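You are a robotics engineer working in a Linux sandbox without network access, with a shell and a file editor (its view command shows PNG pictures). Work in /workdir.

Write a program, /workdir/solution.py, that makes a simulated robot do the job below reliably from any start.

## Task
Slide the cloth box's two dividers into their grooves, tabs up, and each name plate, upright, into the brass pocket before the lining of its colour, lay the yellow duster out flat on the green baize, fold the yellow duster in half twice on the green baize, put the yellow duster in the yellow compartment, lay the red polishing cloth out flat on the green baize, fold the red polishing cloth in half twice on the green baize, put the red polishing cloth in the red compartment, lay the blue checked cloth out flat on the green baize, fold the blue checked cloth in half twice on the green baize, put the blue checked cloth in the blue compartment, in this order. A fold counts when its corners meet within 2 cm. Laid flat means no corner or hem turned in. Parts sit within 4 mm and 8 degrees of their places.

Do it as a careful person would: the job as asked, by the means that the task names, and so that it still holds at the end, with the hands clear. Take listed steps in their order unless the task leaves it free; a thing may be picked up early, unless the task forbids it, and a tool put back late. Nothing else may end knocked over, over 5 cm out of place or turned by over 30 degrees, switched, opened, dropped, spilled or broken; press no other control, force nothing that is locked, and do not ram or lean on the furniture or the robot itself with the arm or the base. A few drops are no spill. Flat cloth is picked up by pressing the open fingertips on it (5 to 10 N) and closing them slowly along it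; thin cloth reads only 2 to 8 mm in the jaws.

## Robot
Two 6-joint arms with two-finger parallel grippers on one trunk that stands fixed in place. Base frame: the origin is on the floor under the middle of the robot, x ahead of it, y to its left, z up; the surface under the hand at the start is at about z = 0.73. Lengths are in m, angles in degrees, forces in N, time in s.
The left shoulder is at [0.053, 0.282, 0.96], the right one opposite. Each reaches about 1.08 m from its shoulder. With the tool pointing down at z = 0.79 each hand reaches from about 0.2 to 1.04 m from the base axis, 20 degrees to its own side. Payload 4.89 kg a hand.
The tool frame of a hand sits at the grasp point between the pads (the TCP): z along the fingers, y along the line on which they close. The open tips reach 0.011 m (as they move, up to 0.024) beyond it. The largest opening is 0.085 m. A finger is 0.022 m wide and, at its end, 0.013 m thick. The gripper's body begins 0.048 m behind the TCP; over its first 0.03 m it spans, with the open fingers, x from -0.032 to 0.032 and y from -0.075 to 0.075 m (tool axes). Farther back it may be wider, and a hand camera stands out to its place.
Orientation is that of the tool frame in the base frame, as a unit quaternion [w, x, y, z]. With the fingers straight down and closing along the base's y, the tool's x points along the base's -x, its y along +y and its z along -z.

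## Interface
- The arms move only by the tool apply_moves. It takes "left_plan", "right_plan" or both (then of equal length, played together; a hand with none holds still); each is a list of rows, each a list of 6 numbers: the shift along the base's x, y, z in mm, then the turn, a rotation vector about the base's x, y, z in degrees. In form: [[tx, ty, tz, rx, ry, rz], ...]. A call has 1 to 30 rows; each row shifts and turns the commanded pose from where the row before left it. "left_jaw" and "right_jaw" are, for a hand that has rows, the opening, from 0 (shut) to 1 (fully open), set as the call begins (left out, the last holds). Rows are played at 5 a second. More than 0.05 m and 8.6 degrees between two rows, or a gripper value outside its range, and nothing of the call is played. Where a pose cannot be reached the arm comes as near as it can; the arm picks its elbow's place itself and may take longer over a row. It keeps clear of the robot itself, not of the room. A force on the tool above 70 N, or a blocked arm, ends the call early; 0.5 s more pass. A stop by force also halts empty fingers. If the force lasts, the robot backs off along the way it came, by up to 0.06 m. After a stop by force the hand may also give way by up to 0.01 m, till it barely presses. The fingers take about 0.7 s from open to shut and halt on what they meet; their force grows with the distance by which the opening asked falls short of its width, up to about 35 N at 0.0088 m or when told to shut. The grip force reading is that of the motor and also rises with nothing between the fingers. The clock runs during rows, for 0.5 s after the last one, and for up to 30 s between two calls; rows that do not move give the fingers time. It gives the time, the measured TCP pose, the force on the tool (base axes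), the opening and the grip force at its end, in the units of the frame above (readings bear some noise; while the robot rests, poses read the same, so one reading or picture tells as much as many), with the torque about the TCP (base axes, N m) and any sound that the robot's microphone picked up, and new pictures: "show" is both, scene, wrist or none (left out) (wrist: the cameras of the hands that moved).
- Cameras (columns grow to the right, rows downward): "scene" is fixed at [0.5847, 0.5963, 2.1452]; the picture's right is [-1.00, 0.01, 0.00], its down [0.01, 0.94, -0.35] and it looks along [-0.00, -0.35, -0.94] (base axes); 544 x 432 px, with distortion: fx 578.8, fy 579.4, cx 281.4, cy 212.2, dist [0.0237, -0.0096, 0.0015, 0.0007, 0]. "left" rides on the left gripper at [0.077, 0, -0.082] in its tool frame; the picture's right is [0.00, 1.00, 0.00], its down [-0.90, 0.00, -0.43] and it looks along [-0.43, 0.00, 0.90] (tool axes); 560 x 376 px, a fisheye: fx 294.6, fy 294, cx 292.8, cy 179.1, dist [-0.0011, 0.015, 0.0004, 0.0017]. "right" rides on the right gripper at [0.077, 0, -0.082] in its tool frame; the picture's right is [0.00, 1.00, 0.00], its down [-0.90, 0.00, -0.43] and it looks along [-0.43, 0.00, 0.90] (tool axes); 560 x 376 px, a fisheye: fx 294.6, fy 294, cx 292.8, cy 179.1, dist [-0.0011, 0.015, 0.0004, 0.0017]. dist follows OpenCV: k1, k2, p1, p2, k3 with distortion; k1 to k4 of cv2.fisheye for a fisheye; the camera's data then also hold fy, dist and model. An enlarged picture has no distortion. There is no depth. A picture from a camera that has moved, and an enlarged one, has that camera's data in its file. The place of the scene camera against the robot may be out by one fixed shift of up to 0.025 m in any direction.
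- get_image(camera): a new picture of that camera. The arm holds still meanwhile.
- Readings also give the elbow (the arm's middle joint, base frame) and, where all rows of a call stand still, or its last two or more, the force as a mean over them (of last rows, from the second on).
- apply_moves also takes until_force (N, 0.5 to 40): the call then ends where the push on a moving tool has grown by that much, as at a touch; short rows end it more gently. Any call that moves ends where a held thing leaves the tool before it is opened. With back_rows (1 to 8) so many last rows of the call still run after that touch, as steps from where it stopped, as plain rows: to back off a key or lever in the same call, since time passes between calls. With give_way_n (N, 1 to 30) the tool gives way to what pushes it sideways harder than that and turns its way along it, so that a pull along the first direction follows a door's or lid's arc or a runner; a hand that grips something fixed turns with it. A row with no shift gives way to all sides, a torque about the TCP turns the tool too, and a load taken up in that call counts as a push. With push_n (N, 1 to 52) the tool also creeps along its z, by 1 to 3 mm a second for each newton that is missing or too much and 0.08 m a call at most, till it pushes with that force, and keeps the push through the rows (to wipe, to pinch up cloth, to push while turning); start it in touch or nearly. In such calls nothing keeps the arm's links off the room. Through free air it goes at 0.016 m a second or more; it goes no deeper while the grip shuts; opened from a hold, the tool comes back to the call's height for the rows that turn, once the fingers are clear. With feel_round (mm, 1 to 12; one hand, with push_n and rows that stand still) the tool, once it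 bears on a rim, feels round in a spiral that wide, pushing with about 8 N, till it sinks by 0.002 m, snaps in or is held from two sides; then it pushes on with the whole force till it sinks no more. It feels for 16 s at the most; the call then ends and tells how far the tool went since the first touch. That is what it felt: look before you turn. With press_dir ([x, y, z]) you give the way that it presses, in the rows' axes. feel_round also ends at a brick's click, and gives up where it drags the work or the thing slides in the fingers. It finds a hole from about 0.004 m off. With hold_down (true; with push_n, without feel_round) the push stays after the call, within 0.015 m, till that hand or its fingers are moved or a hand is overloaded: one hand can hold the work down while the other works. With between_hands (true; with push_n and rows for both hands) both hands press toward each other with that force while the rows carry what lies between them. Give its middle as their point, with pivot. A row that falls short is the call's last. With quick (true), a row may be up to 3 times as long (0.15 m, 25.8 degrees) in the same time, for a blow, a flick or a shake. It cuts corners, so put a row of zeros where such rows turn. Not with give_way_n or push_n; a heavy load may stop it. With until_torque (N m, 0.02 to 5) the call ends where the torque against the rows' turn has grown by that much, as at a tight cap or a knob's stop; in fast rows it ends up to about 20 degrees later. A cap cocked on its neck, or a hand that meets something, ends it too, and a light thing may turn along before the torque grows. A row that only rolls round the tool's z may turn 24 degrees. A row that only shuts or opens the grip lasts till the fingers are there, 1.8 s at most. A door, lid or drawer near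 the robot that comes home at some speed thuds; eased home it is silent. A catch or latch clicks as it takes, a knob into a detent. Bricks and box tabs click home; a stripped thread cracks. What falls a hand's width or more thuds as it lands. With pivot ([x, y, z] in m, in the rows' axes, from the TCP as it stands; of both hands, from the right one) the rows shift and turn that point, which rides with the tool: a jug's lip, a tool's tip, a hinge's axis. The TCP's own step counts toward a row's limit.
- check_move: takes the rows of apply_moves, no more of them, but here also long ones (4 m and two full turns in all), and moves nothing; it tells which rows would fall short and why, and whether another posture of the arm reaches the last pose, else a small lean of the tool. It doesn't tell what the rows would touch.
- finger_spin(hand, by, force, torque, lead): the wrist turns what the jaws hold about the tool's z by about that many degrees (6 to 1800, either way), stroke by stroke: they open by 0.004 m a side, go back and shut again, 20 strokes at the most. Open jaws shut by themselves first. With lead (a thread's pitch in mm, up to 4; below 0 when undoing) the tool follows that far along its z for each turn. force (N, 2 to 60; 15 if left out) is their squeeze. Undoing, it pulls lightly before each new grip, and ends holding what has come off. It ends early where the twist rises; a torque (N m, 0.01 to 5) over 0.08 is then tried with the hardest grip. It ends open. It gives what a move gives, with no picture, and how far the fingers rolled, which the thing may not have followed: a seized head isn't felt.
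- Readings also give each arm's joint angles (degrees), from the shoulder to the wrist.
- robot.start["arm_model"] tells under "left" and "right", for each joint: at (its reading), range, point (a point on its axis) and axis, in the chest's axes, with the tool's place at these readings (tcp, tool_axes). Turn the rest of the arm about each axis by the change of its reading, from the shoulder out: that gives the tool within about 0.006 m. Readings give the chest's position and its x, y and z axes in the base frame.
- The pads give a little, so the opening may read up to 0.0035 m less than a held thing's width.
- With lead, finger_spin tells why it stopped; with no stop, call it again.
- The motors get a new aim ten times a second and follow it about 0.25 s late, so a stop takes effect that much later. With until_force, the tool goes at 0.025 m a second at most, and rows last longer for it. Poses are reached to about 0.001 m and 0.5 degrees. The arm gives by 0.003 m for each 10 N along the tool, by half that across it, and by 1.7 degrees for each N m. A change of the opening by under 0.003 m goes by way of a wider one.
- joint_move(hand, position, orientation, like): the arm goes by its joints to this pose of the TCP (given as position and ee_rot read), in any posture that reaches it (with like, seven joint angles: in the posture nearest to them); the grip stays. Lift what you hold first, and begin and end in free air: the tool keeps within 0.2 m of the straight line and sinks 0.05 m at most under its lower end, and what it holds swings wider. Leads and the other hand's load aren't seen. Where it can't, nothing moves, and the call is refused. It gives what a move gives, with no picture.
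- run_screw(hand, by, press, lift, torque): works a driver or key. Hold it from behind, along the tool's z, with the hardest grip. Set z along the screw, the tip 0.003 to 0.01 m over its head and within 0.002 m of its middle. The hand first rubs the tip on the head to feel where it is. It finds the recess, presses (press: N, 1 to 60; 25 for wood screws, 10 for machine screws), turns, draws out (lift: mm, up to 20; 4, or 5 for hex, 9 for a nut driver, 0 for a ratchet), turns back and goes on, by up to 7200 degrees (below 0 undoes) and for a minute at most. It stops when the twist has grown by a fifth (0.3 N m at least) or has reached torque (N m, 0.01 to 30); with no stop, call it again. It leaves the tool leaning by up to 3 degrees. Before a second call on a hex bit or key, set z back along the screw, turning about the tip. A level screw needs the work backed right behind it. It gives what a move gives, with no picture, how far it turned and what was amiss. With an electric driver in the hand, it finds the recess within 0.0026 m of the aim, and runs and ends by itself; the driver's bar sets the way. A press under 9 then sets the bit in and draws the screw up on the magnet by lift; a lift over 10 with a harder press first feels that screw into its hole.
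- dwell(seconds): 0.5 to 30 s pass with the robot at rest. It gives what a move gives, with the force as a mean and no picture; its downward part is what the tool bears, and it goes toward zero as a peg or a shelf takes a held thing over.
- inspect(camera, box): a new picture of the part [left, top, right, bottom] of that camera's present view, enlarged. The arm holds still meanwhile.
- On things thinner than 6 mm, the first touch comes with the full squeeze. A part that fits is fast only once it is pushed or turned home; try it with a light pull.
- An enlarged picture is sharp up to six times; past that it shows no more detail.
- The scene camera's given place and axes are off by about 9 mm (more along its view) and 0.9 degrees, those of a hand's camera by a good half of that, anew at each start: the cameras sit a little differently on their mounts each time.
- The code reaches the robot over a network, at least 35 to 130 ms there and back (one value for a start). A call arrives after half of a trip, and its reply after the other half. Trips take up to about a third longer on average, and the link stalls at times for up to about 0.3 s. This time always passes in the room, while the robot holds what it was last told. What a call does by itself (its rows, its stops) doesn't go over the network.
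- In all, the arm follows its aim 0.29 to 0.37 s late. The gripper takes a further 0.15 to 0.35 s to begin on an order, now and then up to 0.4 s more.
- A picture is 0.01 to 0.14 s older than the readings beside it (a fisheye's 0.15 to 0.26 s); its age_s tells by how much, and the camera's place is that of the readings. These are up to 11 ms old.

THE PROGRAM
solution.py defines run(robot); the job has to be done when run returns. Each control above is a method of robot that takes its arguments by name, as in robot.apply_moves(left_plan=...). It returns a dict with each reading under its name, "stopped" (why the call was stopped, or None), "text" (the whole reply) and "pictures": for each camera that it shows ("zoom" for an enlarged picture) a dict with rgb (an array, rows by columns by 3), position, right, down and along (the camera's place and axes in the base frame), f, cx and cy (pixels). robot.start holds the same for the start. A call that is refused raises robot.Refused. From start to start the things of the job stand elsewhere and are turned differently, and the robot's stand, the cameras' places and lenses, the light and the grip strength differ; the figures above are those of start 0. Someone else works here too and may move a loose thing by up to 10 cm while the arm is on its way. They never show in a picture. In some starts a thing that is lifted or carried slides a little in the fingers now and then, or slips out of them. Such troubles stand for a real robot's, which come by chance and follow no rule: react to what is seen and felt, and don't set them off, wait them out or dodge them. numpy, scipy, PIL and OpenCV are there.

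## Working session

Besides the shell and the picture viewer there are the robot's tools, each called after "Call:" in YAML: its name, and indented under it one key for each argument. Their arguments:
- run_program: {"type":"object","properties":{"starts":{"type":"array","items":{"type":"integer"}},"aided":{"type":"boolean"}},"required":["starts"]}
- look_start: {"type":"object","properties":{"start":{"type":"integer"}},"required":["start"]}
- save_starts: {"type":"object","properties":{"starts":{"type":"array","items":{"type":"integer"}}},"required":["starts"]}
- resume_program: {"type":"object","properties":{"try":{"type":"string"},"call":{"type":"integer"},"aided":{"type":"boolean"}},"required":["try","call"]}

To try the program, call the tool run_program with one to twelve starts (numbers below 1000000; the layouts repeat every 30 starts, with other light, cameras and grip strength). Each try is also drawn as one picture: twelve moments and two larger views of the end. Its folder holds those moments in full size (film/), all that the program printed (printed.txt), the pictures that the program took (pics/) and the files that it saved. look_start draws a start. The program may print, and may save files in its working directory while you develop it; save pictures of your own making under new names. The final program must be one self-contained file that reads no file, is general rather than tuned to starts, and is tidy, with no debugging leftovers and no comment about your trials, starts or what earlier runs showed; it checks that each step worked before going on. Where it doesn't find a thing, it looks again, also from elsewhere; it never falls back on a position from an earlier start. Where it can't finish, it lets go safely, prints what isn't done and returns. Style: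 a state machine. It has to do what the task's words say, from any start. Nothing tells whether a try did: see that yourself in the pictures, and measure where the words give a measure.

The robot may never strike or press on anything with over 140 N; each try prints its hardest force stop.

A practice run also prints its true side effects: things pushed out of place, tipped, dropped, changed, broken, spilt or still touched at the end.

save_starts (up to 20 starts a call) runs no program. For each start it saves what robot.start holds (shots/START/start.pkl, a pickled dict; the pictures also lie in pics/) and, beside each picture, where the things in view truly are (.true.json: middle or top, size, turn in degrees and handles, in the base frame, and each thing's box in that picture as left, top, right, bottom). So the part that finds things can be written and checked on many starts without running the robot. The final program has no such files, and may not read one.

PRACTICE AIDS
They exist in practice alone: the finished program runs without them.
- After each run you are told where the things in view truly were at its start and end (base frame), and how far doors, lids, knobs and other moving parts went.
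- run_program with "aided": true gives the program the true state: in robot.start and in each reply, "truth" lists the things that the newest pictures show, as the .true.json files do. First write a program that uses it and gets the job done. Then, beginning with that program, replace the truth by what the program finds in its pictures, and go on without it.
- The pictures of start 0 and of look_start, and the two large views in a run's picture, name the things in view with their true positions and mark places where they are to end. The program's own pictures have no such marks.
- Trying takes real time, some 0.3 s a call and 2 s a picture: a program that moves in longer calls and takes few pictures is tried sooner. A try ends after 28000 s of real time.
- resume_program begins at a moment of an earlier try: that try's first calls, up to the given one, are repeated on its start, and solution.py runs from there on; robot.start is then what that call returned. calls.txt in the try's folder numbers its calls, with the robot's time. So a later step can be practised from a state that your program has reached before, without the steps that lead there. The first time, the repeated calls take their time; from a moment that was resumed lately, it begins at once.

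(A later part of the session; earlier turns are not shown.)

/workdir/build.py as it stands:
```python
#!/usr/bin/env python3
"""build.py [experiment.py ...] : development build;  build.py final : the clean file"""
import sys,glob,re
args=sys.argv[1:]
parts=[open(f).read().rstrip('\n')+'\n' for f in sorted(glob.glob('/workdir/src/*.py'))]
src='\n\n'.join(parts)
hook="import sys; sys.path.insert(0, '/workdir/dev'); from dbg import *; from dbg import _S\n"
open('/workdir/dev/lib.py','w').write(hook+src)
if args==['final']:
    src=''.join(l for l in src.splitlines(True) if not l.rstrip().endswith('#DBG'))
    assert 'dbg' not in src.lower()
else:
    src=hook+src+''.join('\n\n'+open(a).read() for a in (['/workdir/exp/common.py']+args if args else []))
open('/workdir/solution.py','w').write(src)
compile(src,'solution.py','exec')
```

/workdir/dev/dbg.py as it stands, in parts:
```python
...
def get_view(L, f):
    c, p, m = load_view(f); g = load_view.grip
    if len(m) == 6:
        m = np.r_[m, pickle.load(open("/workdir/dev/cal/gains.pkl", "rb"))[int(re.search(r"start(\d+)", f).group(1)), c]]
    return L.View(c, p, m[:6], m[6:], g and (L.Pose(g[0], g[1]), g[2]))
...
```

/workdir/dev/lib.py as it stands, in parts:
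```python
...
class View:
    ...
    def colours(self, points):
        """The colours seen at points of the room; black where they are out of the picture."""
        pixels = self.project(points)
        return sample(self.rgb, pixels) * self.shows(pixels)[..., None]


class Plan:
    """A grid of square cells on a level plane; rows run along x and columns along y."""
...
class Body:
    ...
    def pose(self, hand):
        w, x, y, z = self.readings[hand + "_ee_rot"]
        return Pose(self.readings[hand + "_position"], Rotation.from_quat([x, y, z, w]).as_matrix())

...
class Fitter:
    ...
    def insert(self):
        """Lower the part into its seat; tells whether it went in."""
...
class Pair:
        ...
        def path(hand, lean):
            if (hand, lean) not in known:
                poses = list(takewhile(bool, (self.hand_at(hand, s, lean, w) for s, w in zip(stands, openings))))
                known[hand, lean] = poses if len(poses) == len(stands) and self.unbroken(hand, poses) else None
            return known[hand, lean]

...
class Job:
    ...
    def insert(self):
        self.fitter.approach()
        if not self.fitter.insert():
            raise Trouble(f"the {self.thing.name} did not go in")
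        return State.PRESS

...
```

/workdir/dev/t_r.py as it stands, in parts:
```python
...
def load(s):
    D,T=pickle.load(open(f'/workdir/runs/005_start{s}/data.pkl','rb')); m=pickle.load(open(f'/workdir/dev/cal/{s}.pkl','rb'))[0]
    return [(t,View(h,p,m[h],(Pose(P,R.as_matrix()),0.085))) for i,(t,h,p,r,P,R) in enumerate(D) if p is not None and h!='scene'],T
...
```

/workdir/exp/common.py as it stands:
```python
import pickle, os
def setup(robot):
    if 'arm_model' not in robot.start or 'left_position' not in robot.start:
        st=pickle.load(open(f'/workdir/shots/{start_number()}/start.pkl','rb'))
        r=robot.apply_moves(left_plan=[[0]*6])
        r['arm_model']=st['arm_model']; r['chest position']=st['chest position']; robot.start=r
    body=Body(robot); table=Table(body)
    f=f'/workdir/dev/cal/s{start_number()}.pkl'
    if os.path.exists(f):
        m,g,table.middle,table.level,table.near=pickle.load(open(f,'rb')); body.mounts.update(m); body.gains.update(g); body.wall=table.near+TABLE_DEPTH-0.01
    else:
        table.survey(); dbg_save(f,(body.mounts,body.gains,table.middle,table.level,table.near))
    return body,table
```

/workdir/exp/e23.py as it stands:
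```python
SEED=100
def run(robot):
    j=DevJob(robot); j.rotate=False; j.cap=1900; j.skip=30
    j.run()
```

```bash
cd /workdir && cat > dev/ears.py <<'E'
import sys,re,glob,numpy as np
rows=[]
for run in sys.argv[1:]:
  for d in sorted(glob.glob(f'/workdir/runs/{run}_start*'),key=lambda d:int(d.split('start')[1])):
    L=open(d+'/log.txt').read().split('\n'); ev=[]
    for i,l in enumerate(L):
        m=re.match(r'\[c(\d+) t(\d+) r(\d+)\] (.*)',l)
        if not m: continue
        c,t,r,s=m.groups()
        if s.startswith('open?'):
            a=re.findall(r'\[([^\]]*)\]',s); ev.append([int(c),float(s.split()[1]),np.array(a[1].split(),float),None,int(t)])
        elif s.startswith('hold ') and ev: ev[-1][3]=s.split()[1]
        elif s.startswith('FLAT') and ev: ev[-1][3]='FLAT'
        elif s.startswith('heap') and ev: ev[-1][3]='heap'
        elif s.startswith('ear') and ev: ev[-1][3]='stroke'
    for a,b in zip(ev,ev[1:]):
        rows.append((run,d.split('start')[1],a,b))
import collections
print('strokes')
for run,s,a,b in rows:
    if a[3]=='stroke':
        k=a[2].argmax(); print(f"{run}:{s}:{a[0]} k{k} {a[2][k]*1000:.0f}->{b[2][k]*1000:.0f}",end=' | ')
print()
st=collections.defaultdict(list)
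for run,s,a,b in rows:
    if a[3]=='hem' and a[1]>0.066: st['hem'].append((b[1],b[2]))
X=np.array([np.r_[x[0],x[1]] for x in st['hem']]); print(len(X),'hem lays from nearly flat; result flat',np.mean((X[:,0]>0.0702)&(X[:,1:].max(1)<0.005)),'ear rate per corner',(X[:,1:]>0.005).mean(0))
E
python3 dev/ears.py 028 029 030
```

```text
strokes
029:4:63 k1 7->1 | 029:4:253 k1 5->1 | 029:11:251 k0 8->8 | 029:11:265 k0 8->6 | 029:11:287 k0 6->1 | 029:16:102 k2 6->7 | 029:16:116 k2 7->4 | 029:16:262 k2 6->4 | 029:17:198 k2 8->8 | 029:17:212 k2 8->5 | 029:26:63 k1 6->2 | 029:27:68 k1 8->3 | 029:27:208 k3 5->3 | 030:61:231 k1 5->0 | 030:61:793 k0 14->12 | 030:61:808 k0 12->13 | 030:61:899 k0 12->14 | 030:61:914 k0 14->16 | 030:61:987 k0 16->21 | 030:61:1002 k0 21->20 | 030:61:1078 k1 16->2 | 030:65:232 k2 5->4 | 030:65:431 k1 9->4 | 030:65:670 k3 12->10 | 030:65:685 k3 10->6 | 030:65:737 k1 9->1 | 030:65:911 k3 9->11 | 030:65:924 k3 11->6 | 030:65:957 k0 8->8 | 030:65:971 k0 8->4 | 030:65:1192 k1 8->2 | 030:66:253 k2 6->3 | 030:66:267 k1 6->6 | 030:66:300 k2 6->0 | 030:66:453 k3 5->2 | 030:66:618 k1 6->0 | 030:66:988 k1 7->3 | 030:68:294 k2 5->4 | 030:68:506 k3 5->4 | 030:68:756 k1 5->4 | 030:68:918 k1 13->6 | 030:68:933 k1 6->5 | 030:68:1121 k1 12->7 | 030:70:259 k0 6->2 | 030:70:273 k3 5->1 | 030:70:430 k1 6->4 | 030:70:444 k0 5->2 | 030:70:617 k0 20->4 | 030:70:754 k1 11->9 | 030:70:768 k0 9->6 | 030:70:801 k0 6->4 | 030:70:1047 k2 8->6 | 030:70:1061 k2 6->3 | 030:73:308 k1 6->3 | 030:73:341 k2 7->0 | 030:73:354 k1 6->5 | 030:73:578 k0 14->18 | 030:73:593 k0 18->20 | 030:73:628 k3 14->18 | 030:73:662 k3 15->15 | 030:73:717 k3 17->14 | 030:73:752 k0 13->12 | 030:73:767 k0 12->10 | 030:73:801 k0 10->9 | 030:73:815 k0 9->8 | 030:73:1039 k3 11->17 | 030:73:1053 k3 17->19 | 030:74:273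 k0 14->4 | 030:74:288 k3 6->2 | 030:74:320 k1 6->2 | 030:74:499 k2 5->1 | 030:75:259 k3 13->10 | 030:75:274 k1 12->14 | 030:75:309 k3 5->0 | 030:75:322 k2 5->2 | 030:75:455 k1 7->4 | 030:75:792 k3 8->4 | 030:75:807 k1 8->1 | 030:75:880 k2 7->3 | 030:75:1191 k1 14->7 | 030:75:1205 k1 7->4 | 030:78:384 k2 7->2 | 030:78:764 k3 23->16 | 030:78:800 k1 10->4 | 030:78:814 k2 6->4 | 030:78:887 k1 5->3 | 030:80:236 k2 5->2 | 030:80:268 k1 5->2 | 030:80:731 k0 17->17 | 030:80:746 k0 17->13 | 030:80:781 k3 13->16 | 030:80:847 k2 6->10 | 030:80:860 k2 10->9 | 030:80:915 k2 11->10 | 030:80:928 k2 10->8 | 030:80:983 k2 9->6 | 030:80:997 k2 6->5 | 030:82:232 k2 12->4 | 030:82:247 k1 6->2 | 030:82:281 k3 7->4 | 030:82:294 k1 5->1 | 030:82:479 k1 5->4 | 030:82:820 k2 6->1 | 030:83:252 k3 5->1 | 030:83:747 k0 5->2 | 030:83:1062 k2 6->2 | 
110 hem lays from nearly flat; result flat 0.16363636363636364 ear rate per corner [0.23636364 0.36363636 0.26363636 0.24545455]
```

```bash
cd /workdir && cat > dev/earpics.py <<'E'
import sys,re,glob,numpy as np,cv2,pickle
sys.path.insert(0,'/workdir/dev')
import lib as L, dbg as D
L._S['off']=True
def crop(run,s,c,k,size=0.05,cell=0.0005):
    d=f'/workdir/runs/{run}_start{s}'
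    fs=sorted(f for f in glob.glob(d+'/views/*.pkl') if int(f[-8:-4])<=c)[-2:]
    V=[D.get_view(L,f) for f in fs]
    m,g,middle,level,near=pickle.load(open(f'/workdir/dev/cal/s{s}.pkl','rb'))
    p=middle+np.array([[-1,-1],[1,-1],[1,1],[-1,1]][k])*0.115
    plan=L.Plan(p-size,p+size,level+0.002,cell)
    v=min(V,key=lambda v:np.linalg.norm(v.pose.p[:2]-p))
    im=np.clip(v.colours(plan.points),0,255).astype(np.uint8)[::-1,::-1,::-1].copy()
    cv2.putText(im,f'{s}:{c}',(2,12),0,0.42,(0,0,0),3); cv2.putText(im,f'{s}:{c}',(2,12),0,0.42,(255,255,255),1)
    return im[:200,:200]
if __name__=='__main__':
    T=[crop(*[a if i==0 else int(a) for i,a in enumerate(x.split(':'))]) for x in sys.argv[2:]]; cols=int(sys.argv[1])
    while len(T)%cols: T.append(0*T[0])
    cv2.imwrite('/workdir/v/a.png',np.vstack([np.hstack(T[i:i+cols]) for i in range(0,len(T),cols)]))
E
python3 build.py exp/dj.py exp/e23.py >/dev/null; cd dev; python3 earpics.py 7 030:61:793:0 030:61:808:0 030:61:823:0 030:61:899:0 030:61:914:0 030:61:987:0 030:61:1002:0 030:73:578:0 030:73:593:0 030:73:628:3 030:73:662:3 030:73:717:3 030:73:752:0 030:73:767:0 030:80:731:0 030:80:746:0 030:80:781:3 030:80:860:2 030:80:915:2 030:73:1039:3 030:73:1053:3 030:61:1078:1 030:70:617:0 030:74:273:0 030:82:232:2 030:78:764:3 030:75:274:1 030:75:1191:1
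```

```text
(no output)
```

View /workdir/v/a.png

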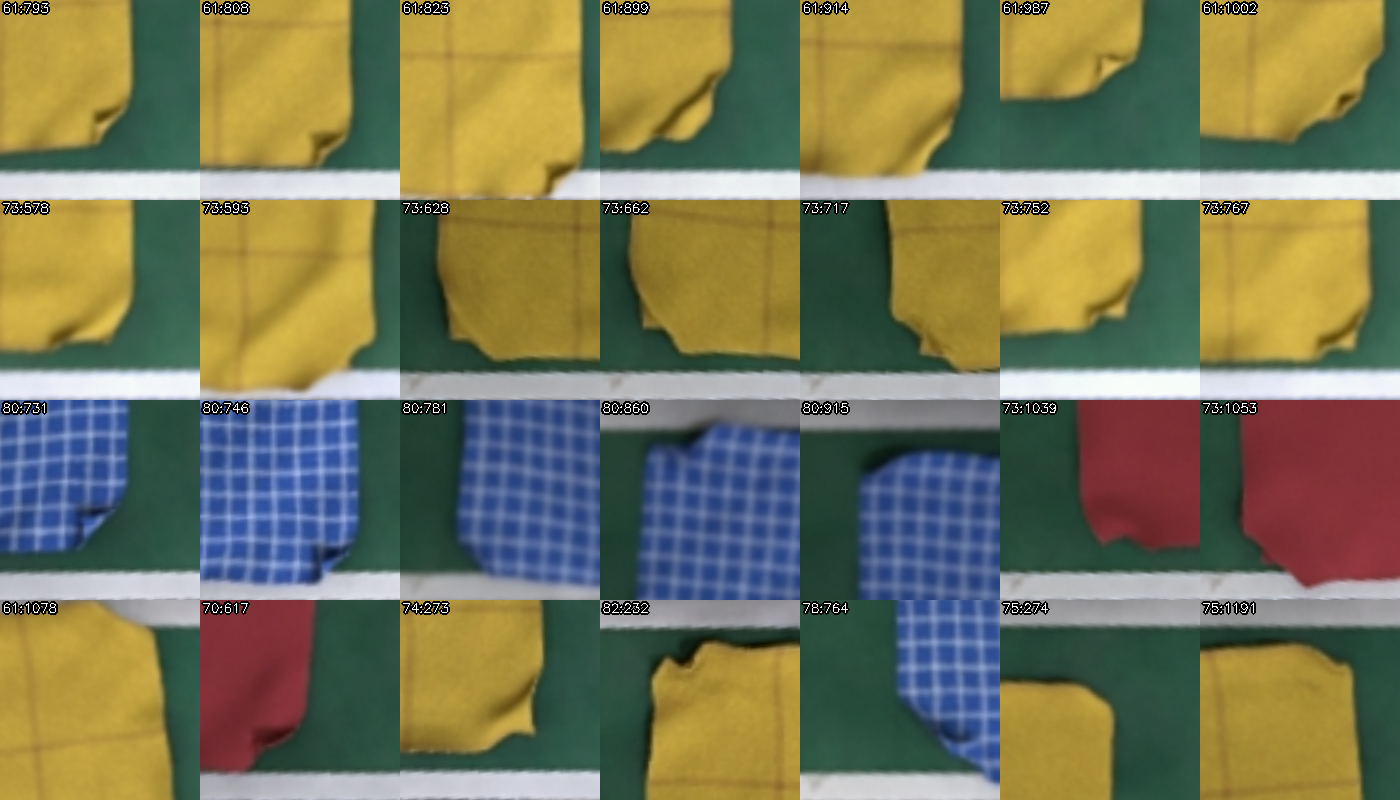

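```bash
cd /workdir && sed -n 1,250p src/d_things.py
```

```text
# ---------------------------------------------------------------- the box, the blocks and the parts

COLOURS = ("yellow", "red", "blue")
LININGS = {"red": -0.176, "yellow": 0.0, "blue": 0.176}
WORDS = {"yellow": "DUST", "red": "ROUGE", "blue": "HANDS"}
RIM = 0.05
FLOOR = 0.006
HALF_TURN = Pose.flat(0, 0, 0, 180)


def solid(x, y, half_x, half_y, height):
    return Pose([x, y, height / 2]), np.array([half_x, half_y, height / 2])


def ring(half_x, half_y, z, middle=(0.0, 0.0), spacing=0.02):
    """Points round a rectangle."""
    return np.vstack([np.linspace(a, b, int(np.linalg.norm(b - a) / spacing) + 1, endpoint=False)
                      for a, b in sides(rectangle(half_x, half_y, z, middle))])


def any_of(*colours):
    return lambda rgb: np.any([coloured(rgb, colour) for colour in colours], axis=0)


def none_of(*colours):
    return lambda rgb: ~any_of(*colours)(rgb)


def bounding(colour):
    """An edge test for the outline of something of one colour."""
    return lambda a, b: coloured(a, colour) & ~coloured(b, colour)


class Holder:
    """A loose thing that stands on the table and holds parts."""

    name, marks, edges, solids = "", (), (), ()

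    def __init__(self, body, table):
        self.body, self.table = body, table
        self.place = None
        self.parts = {}

    def put(self, place):
        self.place = place
        self.body.obstacles[self.name] = [(place * pose, half) for pose, half in self.solids]
        for part, seat in self.parts.items():
            self.body.obstacles[part.name] = [(place * seat * pose, half) for pose, half in part.solids]

    def give(self, part):
        self.parts.pop(part, None)
        self.body.obstacles.pop(part.name, None)

    def fit(self, views):
        """Refine its place from these views; tells whether they show it there."""
        fit = fit_edges(views, self.edges, lambda n: self.place.nudged([n[0], n[1], 0, 0, 0, n[2]]),
                        [6, 6, 3], (0.008, 0.003, 0.001))
        ways = np.array([unit(edge.b - edge.a) for edge in self.edges])
        good = (min(fit.found @ np.abs(ways[:, :2])) > 10 and fit.found.sum() > 0.3 * fit.expected.sum()
                and agreement(views, self.marks, fit.place) > 0.5)
        dbg("fit", self.name, good, fit.numbers, fit.found @ np.abs(ways[:, :2]), round(fit.found.sum() / max(fit.expected.sum(), 1), 2), round(agreement(views, self.marks, fit.place), 2), off_truth(self.name, fit.place))  #DBG
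        if good:
            self.put(fit.place)
        return good

    def spot(self, views):
        """Search the table for it in these views, trying the likeliest places in turn; tells whether it was found."""
        low, high = self.table.bounds
        own, tried = [self.name] + [part.name for part in self.parts], []

        def free(plan):
            return np.all([self.table.free(plan, 0.025, own)]
                          + [np.linalg.norm(plan.points - place.p, axis=-1) > 0.06 for place in tried], axis=0)

        while len(tried) < 3:
            place, share = search(views, self.marks, low + 0.03, high - 0.03, self.table.level, free)
            dbg("search", self.name, round(share, 2), place.p, place.yaw, off_truth(self.name, place))  #DBG
            if share < 0.5:
                break
            tried.append(place)
            self.put(place)
            if self.fit(views):
                return True
        if tried:
            self.put(tried[0])
        return False

    def locate(self, hand=None):
        """Look at it from near; if it is not there, search the table and look again."""
        for ahead in (0.0, 0.15, -0.06, None):
            if self.place:
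                views = self.table.close_views(self.place.p + 0.02 * UP, *self.viewing, hand)
                if self.fit(views):
                    return views
            if ahead is not None:
                self.spot(self.table.overview(ahead))
        raise Trouble(f"the {self.name} was not found")

    def confirm(self, hand):
        """Refine its place from where a hand stands, or else locate it anew; tells whether the hand stayed."""
        if self.fit([self.body.look(hand)]):
            return True
        self.locate(hand)
        return False


class Box(Holder):
    """The cloth box: x runs from its red to its blue end, and the pockets are on its -y side."""

    name = "cloth box"
    viewing = (0.29, 0.2)
    marks = [(any_of(colour), ring(0.064, 0.068, FLOOR, (x, 0), 0.03)) for colour, x in LININGS.items()] + [
        (any_of("pale", *COLOURS), np.vstack([ring(0.04, 0.04, FLOOR, (x, 0), 0.06) for x in LININGS.values()])),
        (any_of("mahogany"), ring(0.265, 0.0915, RIM, spacing=0.04))]
    edges = silhouette(0.269, 0.0955, 0, RIM, between("mahogany", "pale")) + [
        Edge(a, b, between("pale", colour)) for colour, x in LININGS.items()
        for a, b in sides(rectangle(0.0535, 0.0573, FLOOR, (x, 0)))]
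    solids = [solid(0, 0, 0.269, 0.0955, FLOOR)] + [
        *(solid(0, y, 0.269, 0.004, RIM) for y in (-0.0915, 0.0915)),
        *(solid(x, 0, 0.004, 0.0955, RIM) for x in (-0.265, 0.265)),
        *(solid(x, -0.1025, 0.0435, 0.007, 0.026) for x in LININGS.values())]
    grooves = [Pose.flat(x, 0, FLOOR, 90) for x in (-0.088, 0.088)]
    pockets = {colour: Pose([x, -0.1025, 0.007]) for colour, x in LININGS.items()}

    def compartment(self, colour):
        return self.place * Pose([LININGS[colour], 0, FLOOR])

    def lining(self, colour, plan):
        """The cells of a plan that lie on a compartment's floor but not on the label there."""
        floor, label = (plan.region(self.compartment(colour)(rectangle(*half))) for half in ((0.09, 0.09), (0.048, 0.052)))
        return floor & ~label


class Block(Holder):
    """An oak block with slots along its x, in which parts stand at first."""

    viewing = (0.28, 0.14)

    def __init__(self, body, table, name, half, slots):
        super().__init__(body, table)
        self.name, self.slots = name, slots
        self.marks = [(any_of("oak"), ring(*np.array(half) - 0.006, 0.02)),
                      (none_of("oak"), ring(*np.array(half) + 0.01, 0.015))]
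        self.edges = silhouette(*half, 0, 0.02, bounding("oak"))
        self.solids = [solid(0, 0, *half, 0.02)]

    def put(self, place):
        """It looks the same from both sides, and is taken to have turned by as little as may be."""
        super().put(place * HALF_TURN if self.place and abs(wrap(place.yaw - self.place.yaw)) > 90 else place)


class PlateBlock(Block):
    def __init__(self, body, table):
        super().__init__(body, table, "plate block", (0.045, 0.07), [Pose([0, y, 0.004]) for y in (-0.048, 0, 0.048)])
        self.marks += [(any_of("oak", *COLOURS), np.vstack([slot(ring(0.03, 0, 0.04)) for slot in self.slots]))]

    def stock(self, views, parts):
        """Work out in which slots these plates stand."""
        shares = {part: [part.shown(views, self.place * slot) for slot in self.slots] for part in parts}
        dbg("stock", {p.name: np.round(v, 2) for p, v in shares.items()})  #DBG
        for part in parts:
            self.give(part)
        self.parts = {part: self.slots[np.argmax(found)] for part, found in shares.items() if max(found) > 0.5}
        self.put(self.place)


class SlottedBlock(Block):
    def __init__(self, body, table):
        super().__init__(body, table, "slotted block", (0.1, 0.04), [Pose([0, y, 0.005]) for y in (-0.022, 0.022)])

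    def stock(self, views, parts):
        self.parts = dict(zip(parts, self.slots[-len(parts):]))
        self.put(self.place)


class Part:
    """A flat part; its origin is the middle of its foot, x runs along it and y through it."""

    def __init__(self, name, colour, length, thickness, heights, entry, drop, play, spans, word=None):
        """heights are those of its ends and of its middle.

        entry is the depth of its seat, drop how much of that it may slide down by itself, and
        play how much longer the seat is. spans are the places where fingers can take it by two
        opposite edges, as (x, z, the axis across, width), and word is what is written on it.
        """
        self.name, self.colour, self.entry, self.drop, self.play = name, colour, entry, drop, play
        self.length, self.thickness, self.spans, self.word = length, thickness, spans, word
        self.shoulder, self.height = heights
        self.middle = np.array([0, 0, self.height / 2])
        self.edges = silhouette(length / 2, thickness / 2 - 0.0006, 0, heights[0], between(colour, "green"))
        self.solids = [solid(0, 0, length / 2, thickness / 2, heights[0]), solid(0, 0, 0.035, thickness / 2, heights[1])]
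        self.corners = np.vstack([rectangle(length / 2, thickness / 2, z) for z in (0, self.height)])
        self.top = np.array([(x, 0, self.height - z) for x in np.linspace(-0.024, 0.024, 13) for z in (0.003, 0.006, 0.009)])
        inner, outer = (ring(length / 2 + more, heights[0] / 2 + more, 0, (0, heights[0] / 2), 0.008)[:, [0, 2, 1]]
                        for more in (-0.004, 0.004))
        self.marks = [(any_of(colour), inner), (none_of(colour), outer[outer[:, 2] < heights[0]])]
        self.face = np.vstack([np.array(list(product(np.linspace(-1, 1, 9) * (length / 2 - 0.002), [0],
                                                     np.linspace(0.002, heights[0] - 0.002, 6)))), self.top[::4]])

    def shown(self, views, place):
        """How well the views show its top at a place, where it may lean a little."""
        return max(agreement(views, [(any_of(self.colour), self.top)], place.nudged([0, 0, 0, lean, 0, 0]))
                   for lean in range(-6, 7, 2))


def divider(name):
    return Part(name, "oak", 0.174, 0.006, (0.044, 0.066), RIM - FLOOR, 0.0, 0.001,
                [(-0.064, 0.022, 2, 0.044), (0.064, 0.022, 2, 0.044), (0, 0.033, 2, 0.066)])


def plate(colour):
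    return Part(colour + " name plate", colour, 0.07, 0.004, (0.064, 0.064), 0.019, 0.01, 0.002,
                [(0, 0.036, 0, 0.07), (0, 0.05, 0, 0.07), (0, 0.032, 2, 0.064)], WORDS[colour])


# ---------------------------------------------------------------- fitting a part

CARRY = 0.1
SHOW = 0.05
# Heights over a grasp, each with how much wider than the part the fingers are on their way down to it.
NARROWING = ((0.015, 0.028), (0.0, 0.009))

Grasp = namedtuple("Grasp", "hand tool width seat")


class Fitter:
    """Takes one part from where it stands, and slides it into its seat in the box."""

    def __init__(self, body, table, box, part):
        self.body, self.table, self.box, self.part = body, table, box, part
        self.grasp = self.tool = None
        self.rng = np.random.default_rng(0)

    @property
    def hand(self):
        return self.grasp.hand

    def holds(self):
        """Ways to hold the part by its top, as (cost, the tool's pose in the part's frame, width), the best first."""
        part, found = self.part, []
        for yaw, lean, depth in product((0, 180, 90, -90), range(-48, 49, 6), (0.032, 0.028, 0.022)):
            width = part.length if yaw % 180 else part.thickness
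            r = pointing(yaw, lean, yaw)
            if width < WIDEST - 0.01:
                tips = at(r[:2, 2] * depth * 0.4, part.height - depth)
                found.append((abs(lean) + 40 * bool(yaw % 180) - 500 * depth, tips_at(tips, r, width), width))
        return sorted(found, key=lambda entry: entry[0])

    def has_room(self, pose, width, least=0.0025):
        return all(self.body.room(pose.shifted(lift * UP), min(width + more, WIDEST), [self.part.name]) > least
```

```bash
cd /workdir && grep -n "^def \|^class \|^[A-Z_]* = " src/a_geometry.py | cut -c1-150 && sed -n '/^def coloured/,/^def morph/p;/^class Edge/,$p' src/a_geometry.py | head -220
```

```text
13:HANDS = ("left", "right")
14:OTHER = {"left": "right", "right": "left"}
15:SIDE = {"left": 1.0, "right": -1.0}
16:UP = np.array([0.0, 0.0, 1.0])
17:GAMMA = 2.2
20:class Trouble(Exception):
24:class Astray(Trouble):
30:def unit(v):
34:def cross(a, b):
38:def at(xy, z):
42:def heading(v):
46:def toward(angle):
50:def wrap(angle, period=360.0):
54:def across(v):
58:def turn(vector):
63:def turn_between(a, b):
68:def pointing(yaw=0.0, lean=0.0, azimuth=0.0):
74:class Pose:
106:def rectangle(half_x, half_y, z=0.0, middle=(0.0, 0.0)):
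112:def scatter(points):
117:def cheapest(options):
122:def sides(corners):
128:def sample(image, pixels):
138:def balanced(rgb, gain):
144:class View:
230:class Plan:
252:def hue_saturation_value(rgb):
258:HUES = {"green": (143, 38, 0.26), "yellow": (45, 12, 0.58), "red": (356, 11, 0.50),
262:def coloured(rgb, colour):
271:def biggest_patch(mask):
278:def without_specks(mask, least):
283:def morph(mask, how, size):
292:def between(left, right):
297:def silhouette(half_x, half_y, low, high, test):
304:def trace_edge(view, a, b, reach, test, spacing=4.0):
338:def trace_edges(view, edges, place, reach):
350:def fit_edges(views, edges, place, sigma, reaches, camera=lambda numbers, view: view.pose):
380:def agreement(views, marks, place):
389:def search(views, marks, low, high, level, free):
def coloured(rgb, colour):
    """Which of the samples have the named colour; "pale" is the table top or a label."""
    hue, saturation, value = hue_saturation_value(rgb)
    if colour == "pale":
        return (saturation < 0.33) & (value > 0.27)
    middle, spread, least = HUES[colour]
    return (np.abs(wrap(hue - middle)) < spread) & (saturation > least) & (value > 0.08)


def biggest_patch(mask):
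    count, labels, stats, _ = cv2.connectedComponentsWithStats(mask.astype(np.uint8))
    if count < 2:
        return np.zeros(mask.shape, bool)
    return labels == 1 + np.argmax(stats[1:, cv2.CC_STAT_AREA])


def without_specks(mask, least):
    _, labels, stats, _ = cv2.connectedComponentsWithStats(mask.astype(np.uint8))
    return (labels > 0) & (stats[labels, cv2.CC_STAT_AREA] >= least)


def morph(mask, how, size):
```

```bash
cd /workdir && sed -n '144,260p;290,415p' src/a_geometry.py
```

```text
class View:
    """A picture with its camera.

    mount corrects the camera's given place and gain its colours; grip is the pose and the
    opening of the hand that carries it.
    """

    def __init__(self, camera, picture, mount=np.zeros(6), gain=1.0, grip=None):
        self.camera, self.grip = camera, grip
        self.rgb = balanced(picture["rgb"], gain)
        self.size = np.array(self.rgb.shape[1::-1])
        axes = np.column_stack([picture["right"], picture["down"], picture["along"]])
        self.given = Pose(picture["position"], Rotation.from_matrix(axes).as_matrix())
        self.focal = np.array([picture["f"], picture.get("fy", picture["f"])])
        self.centre = np.array([picture["cx"], picture["cy"]]) - 0.5
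        self.model = picture.get("model")
        self.dist = picture.get("dist")
        self.pose = self.given.nudged(mount)
        self.grain = max(1.0, self.focal[0] / 600)

    def project(self, points, pose=None):
        c = (pose or self.pose).inverse()(points)
        if self.model == "fisheye":
            r = np.maximum(np.hypot(c[..., 0], c[..., 1]), 1e-9)
            angle = np.arctan2(r, c[..., 2])
            xy = c[..., :2] * (self._bent(np.minimum(angle, 1.5)) / r)[..., None]
        else:
            xy = c[..., :2] / np.maximum(c[..., 2:], 1e-3)
            if self.model:
                xy = self._distorted(np.clip(xy, -1.5, 1.5))
        return xy * self.focal + self.centre

    def _bent(self, angle):
        return angle * (1 + sum(k * angle ** (2 * n + 2) for n, k in enumerate(self.dist)))

    def _distorted(self, xy):
        k1, k2, p1, p2, k3 = self.dist
        x, y = xy[..., 0], xy[..., 1]
        s = x * x + y * y
        g = 1 + s * (k1 + s * (k2 + s * k3))
        return np.stack([x * g + 2 * p1 * x * y + p2 * (s + 2 * x * x),
                         y * g + p1 * (s + 2 * y * y) + 2 * p2 * x * y], -1)

    def rays(self, pixels):
        seen = (np.asarray(pixels, float) - self.centre) / self.focal
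        if self.model == "fisheye":
            r = np.maximum(np.linalg.norm(seen, axis=-1, keepdims=True), 1e-9)
            angle = r.copy()
            for _ in range(6):
                angle -= (self._bent(angle) - r) * angle / self._bent(angle)
            d = np.concatenate([seen / r * np.sin(angle), np.cos(angle)], -1)
        else:
            xy = seen.copy()
            for _ in range(6 if self.model else 0):
                xy -= self._distorted(xy) - seen
            d = np.concatenate([xy, np.ones_like(xy[..., :1])], -1)
            d /= np.linalg.norm(d, axis=-1, keepdims=True)
        return d @ self.pose.r.T

    def on_level(self, pixels, z):
        """Where the pixels' rays meet the level plane at z."""
        d = self.rays(pixels)
        return self.pose.p + d * ((z - self.pose.p[2]) / np.minimum(d[..., 2:], -1e-6))

    def shows(self, pixels, margin=1.0):
        return np.all((pixels >= margin) & (pixels <= self.size - 1 - margin), axis=-1)

    def sees(self, points):
        """Which points are in the picture and not behind the hand's own fingers."""
        shown = self.shows(self.project(points), 2)
        if self.grip is None:
            return shown
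        pose, opening = self.grip
        eye = pose.inverse()(self.pose.p)
        way = pose.inverse()(points) - eye
        front, back = (eye + way * (x - eye[0]) / np.minimum(way[..., :1], -1e-6) for x in (0.02, -0.014))
        between_pads = np.abs(back[..., 1]) < opening / 2 - 0.005
        beside = np.abs(front[..., 1]) > opening / 2 + np.where(front[..., 2] > -0.008, 0.02, 0.036)
        return shown & ((between_pads | beside) & (front[..., 2] > -0.03) | (front[..., 2] > tip_reach(opening) - 0.002))

    def colours(self, points):
        """The colours seen at points of the room; black where they are out of the picture."""
        pixels = self.project(points)
        return sample(self.rgb, pixels) * self.shows(pixels)[..., None]


class Plan:
    """A grid of square cells on a level plane; rows run along x and columns along y."""

    def __init__(self, low, high, z, cell):
        self.low, self.cell = np.array(low, float), cell
        self.shape = tuple(np.round((np.array(high) - self.low) / cell).astype(int))
        rows, columns = np.indices(self.shape)
        self.points = np.dstack([self.low[0] + rows * cell, self.low[1] + columns * cell,
                                 np.full(self.shape, float(z))])

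    def place(self, pixels):
        return self.low + np.asarray(pixels, float)[..., ::-1] * self.cell

    def pixel(self, points):
        return ((np.asarray(points, float)[..., :2] - self.low) / self.cell)[..., ::-1]

    def region(self, polygon):
        mask = np.zeros(self.shape, np.uint8)
        cv2.fillPoly(mask, [np.round(self.pixel(polygon) * 16).astype(np.int32)], 1, shift=4)
        return mask > 0


def hue_saturation_value(rgb):
    hsv = cv2.cvtColor(np.ascontiguousarray(rgb, np.float32).reshape(-1, 1, 3) / 255, cv2.COLOR_RGB2HSV)
    return [hsv[..., k].reshape(rgb.shape[:-1]) for k in range(3)]


# Middle of the hue, its spread, and the least saturation.
HUES = {"green": (143, 38, 0.26), "yellow": (45, 12, 0.58), "red": (356, 11, 0.50),
        "blue": (221, 22, 0.22), "oak": (34, 10, 0.24), "mahogany": (14, 11, 0.22)}



def between(left, right):
    """An edge test for two named colours."""
    return lambda a, b: coloured(a, left) & coloured(b, right)


def silhouette(half_x, half_y, low, high, test):
    """The edges that can bound the picture of a cuboid; test takes the colours inside and outside of it."""
    foot, top = (rectangle(half_x, half_y, z) for z in (low, high))
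    return [Edge(*ends, test, np.vstack([foot, top]))
            for pair in sides(foot) + sides(top) + list(zip(foot, top)) for ends in (pair, pair[::-1])]


def trace_edge(view, a, b, reach, test, spacing=4.0):
    """Find the edge that is expected from a to b, at most reach pixels to either side.

    test(colours on the left, colours on the right) tells where a step is of the right
    kind, left and right as seen in the picture when going from a to b. Gives a row (share
    along the edge, pixel, normal) for each find, and the number of places that were in view.
    """
    coarse = view.project(a + np.linspace(0, 1, 9)[:, None] * (b - a))
    count = int(np.clip(np.linalg.norm(np.diff(coarse, axis=0), axis=1).sum() / spacing, 3, 80))
    share = (np.arange(count) + 0.5) / count
    points = a + share[:, None] * (b - a)
    pixels = view.project(points)
    along = view.project(points + 1e-3 * (b - a)) - pixels
    along /= np.maximum(np.linalg.norm(along, axis=1, keepdims=True), 1e-9)
    normal = np.column_stack([-along[:, 1], along[:, 0]])
    offsets = np.arange(-np.ceil(reach) - 3.5, np.ceil(reach) + 3.6, 0.5)
    lines = pixels[:, None] + offsets[:, None] * normal[:, None]
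    profile = sum(sample(view.rgb, lines + k * along[:, None]) for k in (-1.0, 0.0, 1.0)) / 3
    inner = np.arange(7, len(offsets) - 7)
    before, after = profile[:, inner - 6], profile[:, inner + 6]
    step = np.linalg.norm(profile[:, inner + 2] - profile[:, inner - 2], axis=-1)
    fitting = test(before, after) & view.shows(lines[:, inner - 7], 2) & view.shows(lines[:, inner + 7], 2)
    best = np.argmax(step * fitting, axis=1)
    k = np.arange(count)
    in_view = view.sees(points)
    good = fitting[k, best] & (step[k, best] > 10) & in_view
    left, right = before[k, best] ** GAMMA, after[k, best] ** GAMMA
    window = profile[k[:, None], inner[best][:, None] + np.arange(-5, 6)] ** GAMMA
    blend = np.einsum("nkc,nc->nk", window - left[:, None], right - left)
    blend /= np.maximum(np.sum((right - left) ** 2, axis=1), 1.0)[:, None]
    where = offsets[inner[best]] + 0.5 * (5.5 - np.clip(blend, 0, 1).sum(axis=1))
    return np.column_stack([share, pixels + where[:, None] * normal, normal])[good], in_view.sum()


def trace_edges(view, edges, place, reach):
    """Trace the edges of a thing at a place, reach metres to either side; each row begins with its edge's index."""
    finds, expected = [np.zeros((0, 6))], np.zeros(len(edges))
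    eye = place.inverse()(view.pose.p)
    for index, (a, b, test, hull) in enumerate(edges):
        if hull is None or np.max((hull - eye) @ cross(a - eye, b - eye)) < 1e-12:
            width = reach * view.focal[0] / np.linalg.norm((a + b) / 2 - eye)
            rows, expected[index] = trace_edge(view, place(a), place(b), max(width, 1.5), test)
            finds.append(np.column_stack([np.full(len(rows), index), rows]))
    return np.vstack(finds), expected


def fit_edges(views, edges, place, sigma, reaches, camera=lambda numbers, view: view.pose):
    """Fit numbers so that a thing's edges lie on those in the pictures.

    place(numbers) is the thing's pose and camera(numbers, view) that of a view; the numbers
    begin at zero and may stray by about sigma; reaches are the search widths of the passes.
    """
    sigma = np.array(sigma, float)
    scaled = np.zeros(len(sigma))
    ends = np.array([edge[:2] for edge in edges])

    def misses(trial, finds):
        out = []
        for view, rows in zip(views, finds):
            a, b = ends[rows[:, 0].astype(int)].transpose(1, 0, 2)
            seen = view.project(place(trial * sigma)(a + rows[:, 1:2] * (b - a)), camera(trial * sigma, view))
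            out.append(np.sum((seen - rows[:, 2:4]) * rows[:, 4:6], axis=1) / view.grain)
        return np.concatenate(out + [0.4 * trial])

    for reach in reaches:
        finds, expected = zip(*(trace_edges(view, edges, place(scaled * sigma), reach) for view in views))
        for loss, scale in (("soft_l1", 0.4), ("cauchy", 0.6)):
            scaled = least_squares(misses, scaled, loss=loss, f_scale=scale, max_nfev=20, args=(finds,)).x
        for view in views:
            view.pose = camera(scaled * sigma, view)
    indices = np.vstack(finds)[:, 0].astype(int)
    found = np.bincount(indices, np.abs(misses(scaled, finds)[:len(indices)]) < 1.0, len(edges))
    dbg_fit(views, edges, place(scaled * sigma), finds)  #DBG
    return Fit(scaled * sigma, place(scaled * sigma), found, sum(expected))


def agreement(views, marks, place):
    """How well the views show a thing at a place; its marks are pairs of a colour test and points in its own frame."""
    def share(test, points):
        passed = np.concatenate([test(view.colours(points))[view.sees(points)] for view in views])
        return passed.sum() / max(len(passed), 1)

    return np.mean([share(test, place(points)) for test, points in marks])


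def search(views, marks, low, high, level, free):
    """The upright place between low and high where a thing's marks agree best with the views, and how well.

    Each mark's points are of one height; free(plan) tells where the thing's middle may be.
    """
    cell = 0.004
    radius = int(max(np.abs(points[:, :2]).sum(1).max() for _, points in marks) / cell) + 1
    maps = []
    for test, points in marks:
        plan = Plan(np.array(low) - radius * cell, np.array(high) + radius * cell, level + points[0, 2], cell)
        seen = [view.sees(plan.points) for view in views]
        agreed = sum(test(view.colours(plan.points)) & mask for view, mask in zip(views, seen))
        maps.append((agreed / np.maximum(sum(seen), 1)).astype(np.float32))
    allowed = free(plan)[radius:-radius, radius:-radius]
    rows, columns = allowed.shape

    def best_at(yaw):
        total = np.zeros((rows, columns), np.float32)
        for (_, points), share in zip(marks, maps):
            for row, column in np.round(Pose.flat(0, 0, 0, yaw)(points)[:, :2] / cell).astype(int) + radius:
                total += share[row:row + rows, column:column + columns] / len(points)
        _, score, _, pixel = cv2.minMaxLoc(cv2.blur(total, (2, 2), anchor=(0, 0)) * allowed)
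        return score / len(marks), yaw, plan.place(np.array(pixel) + radius + 0.5)

    _, yaw, _ = max((best_at(yaw) for yaw in range(0, 360, 4)), key=lambda entry: entry[0])
    score, yaw, middle = max((best_at(yaw + more) for more in range(-3, 4)), key=lambda entry: entry[0])
    return Pose.flat(*middle, level, yaw), score
```

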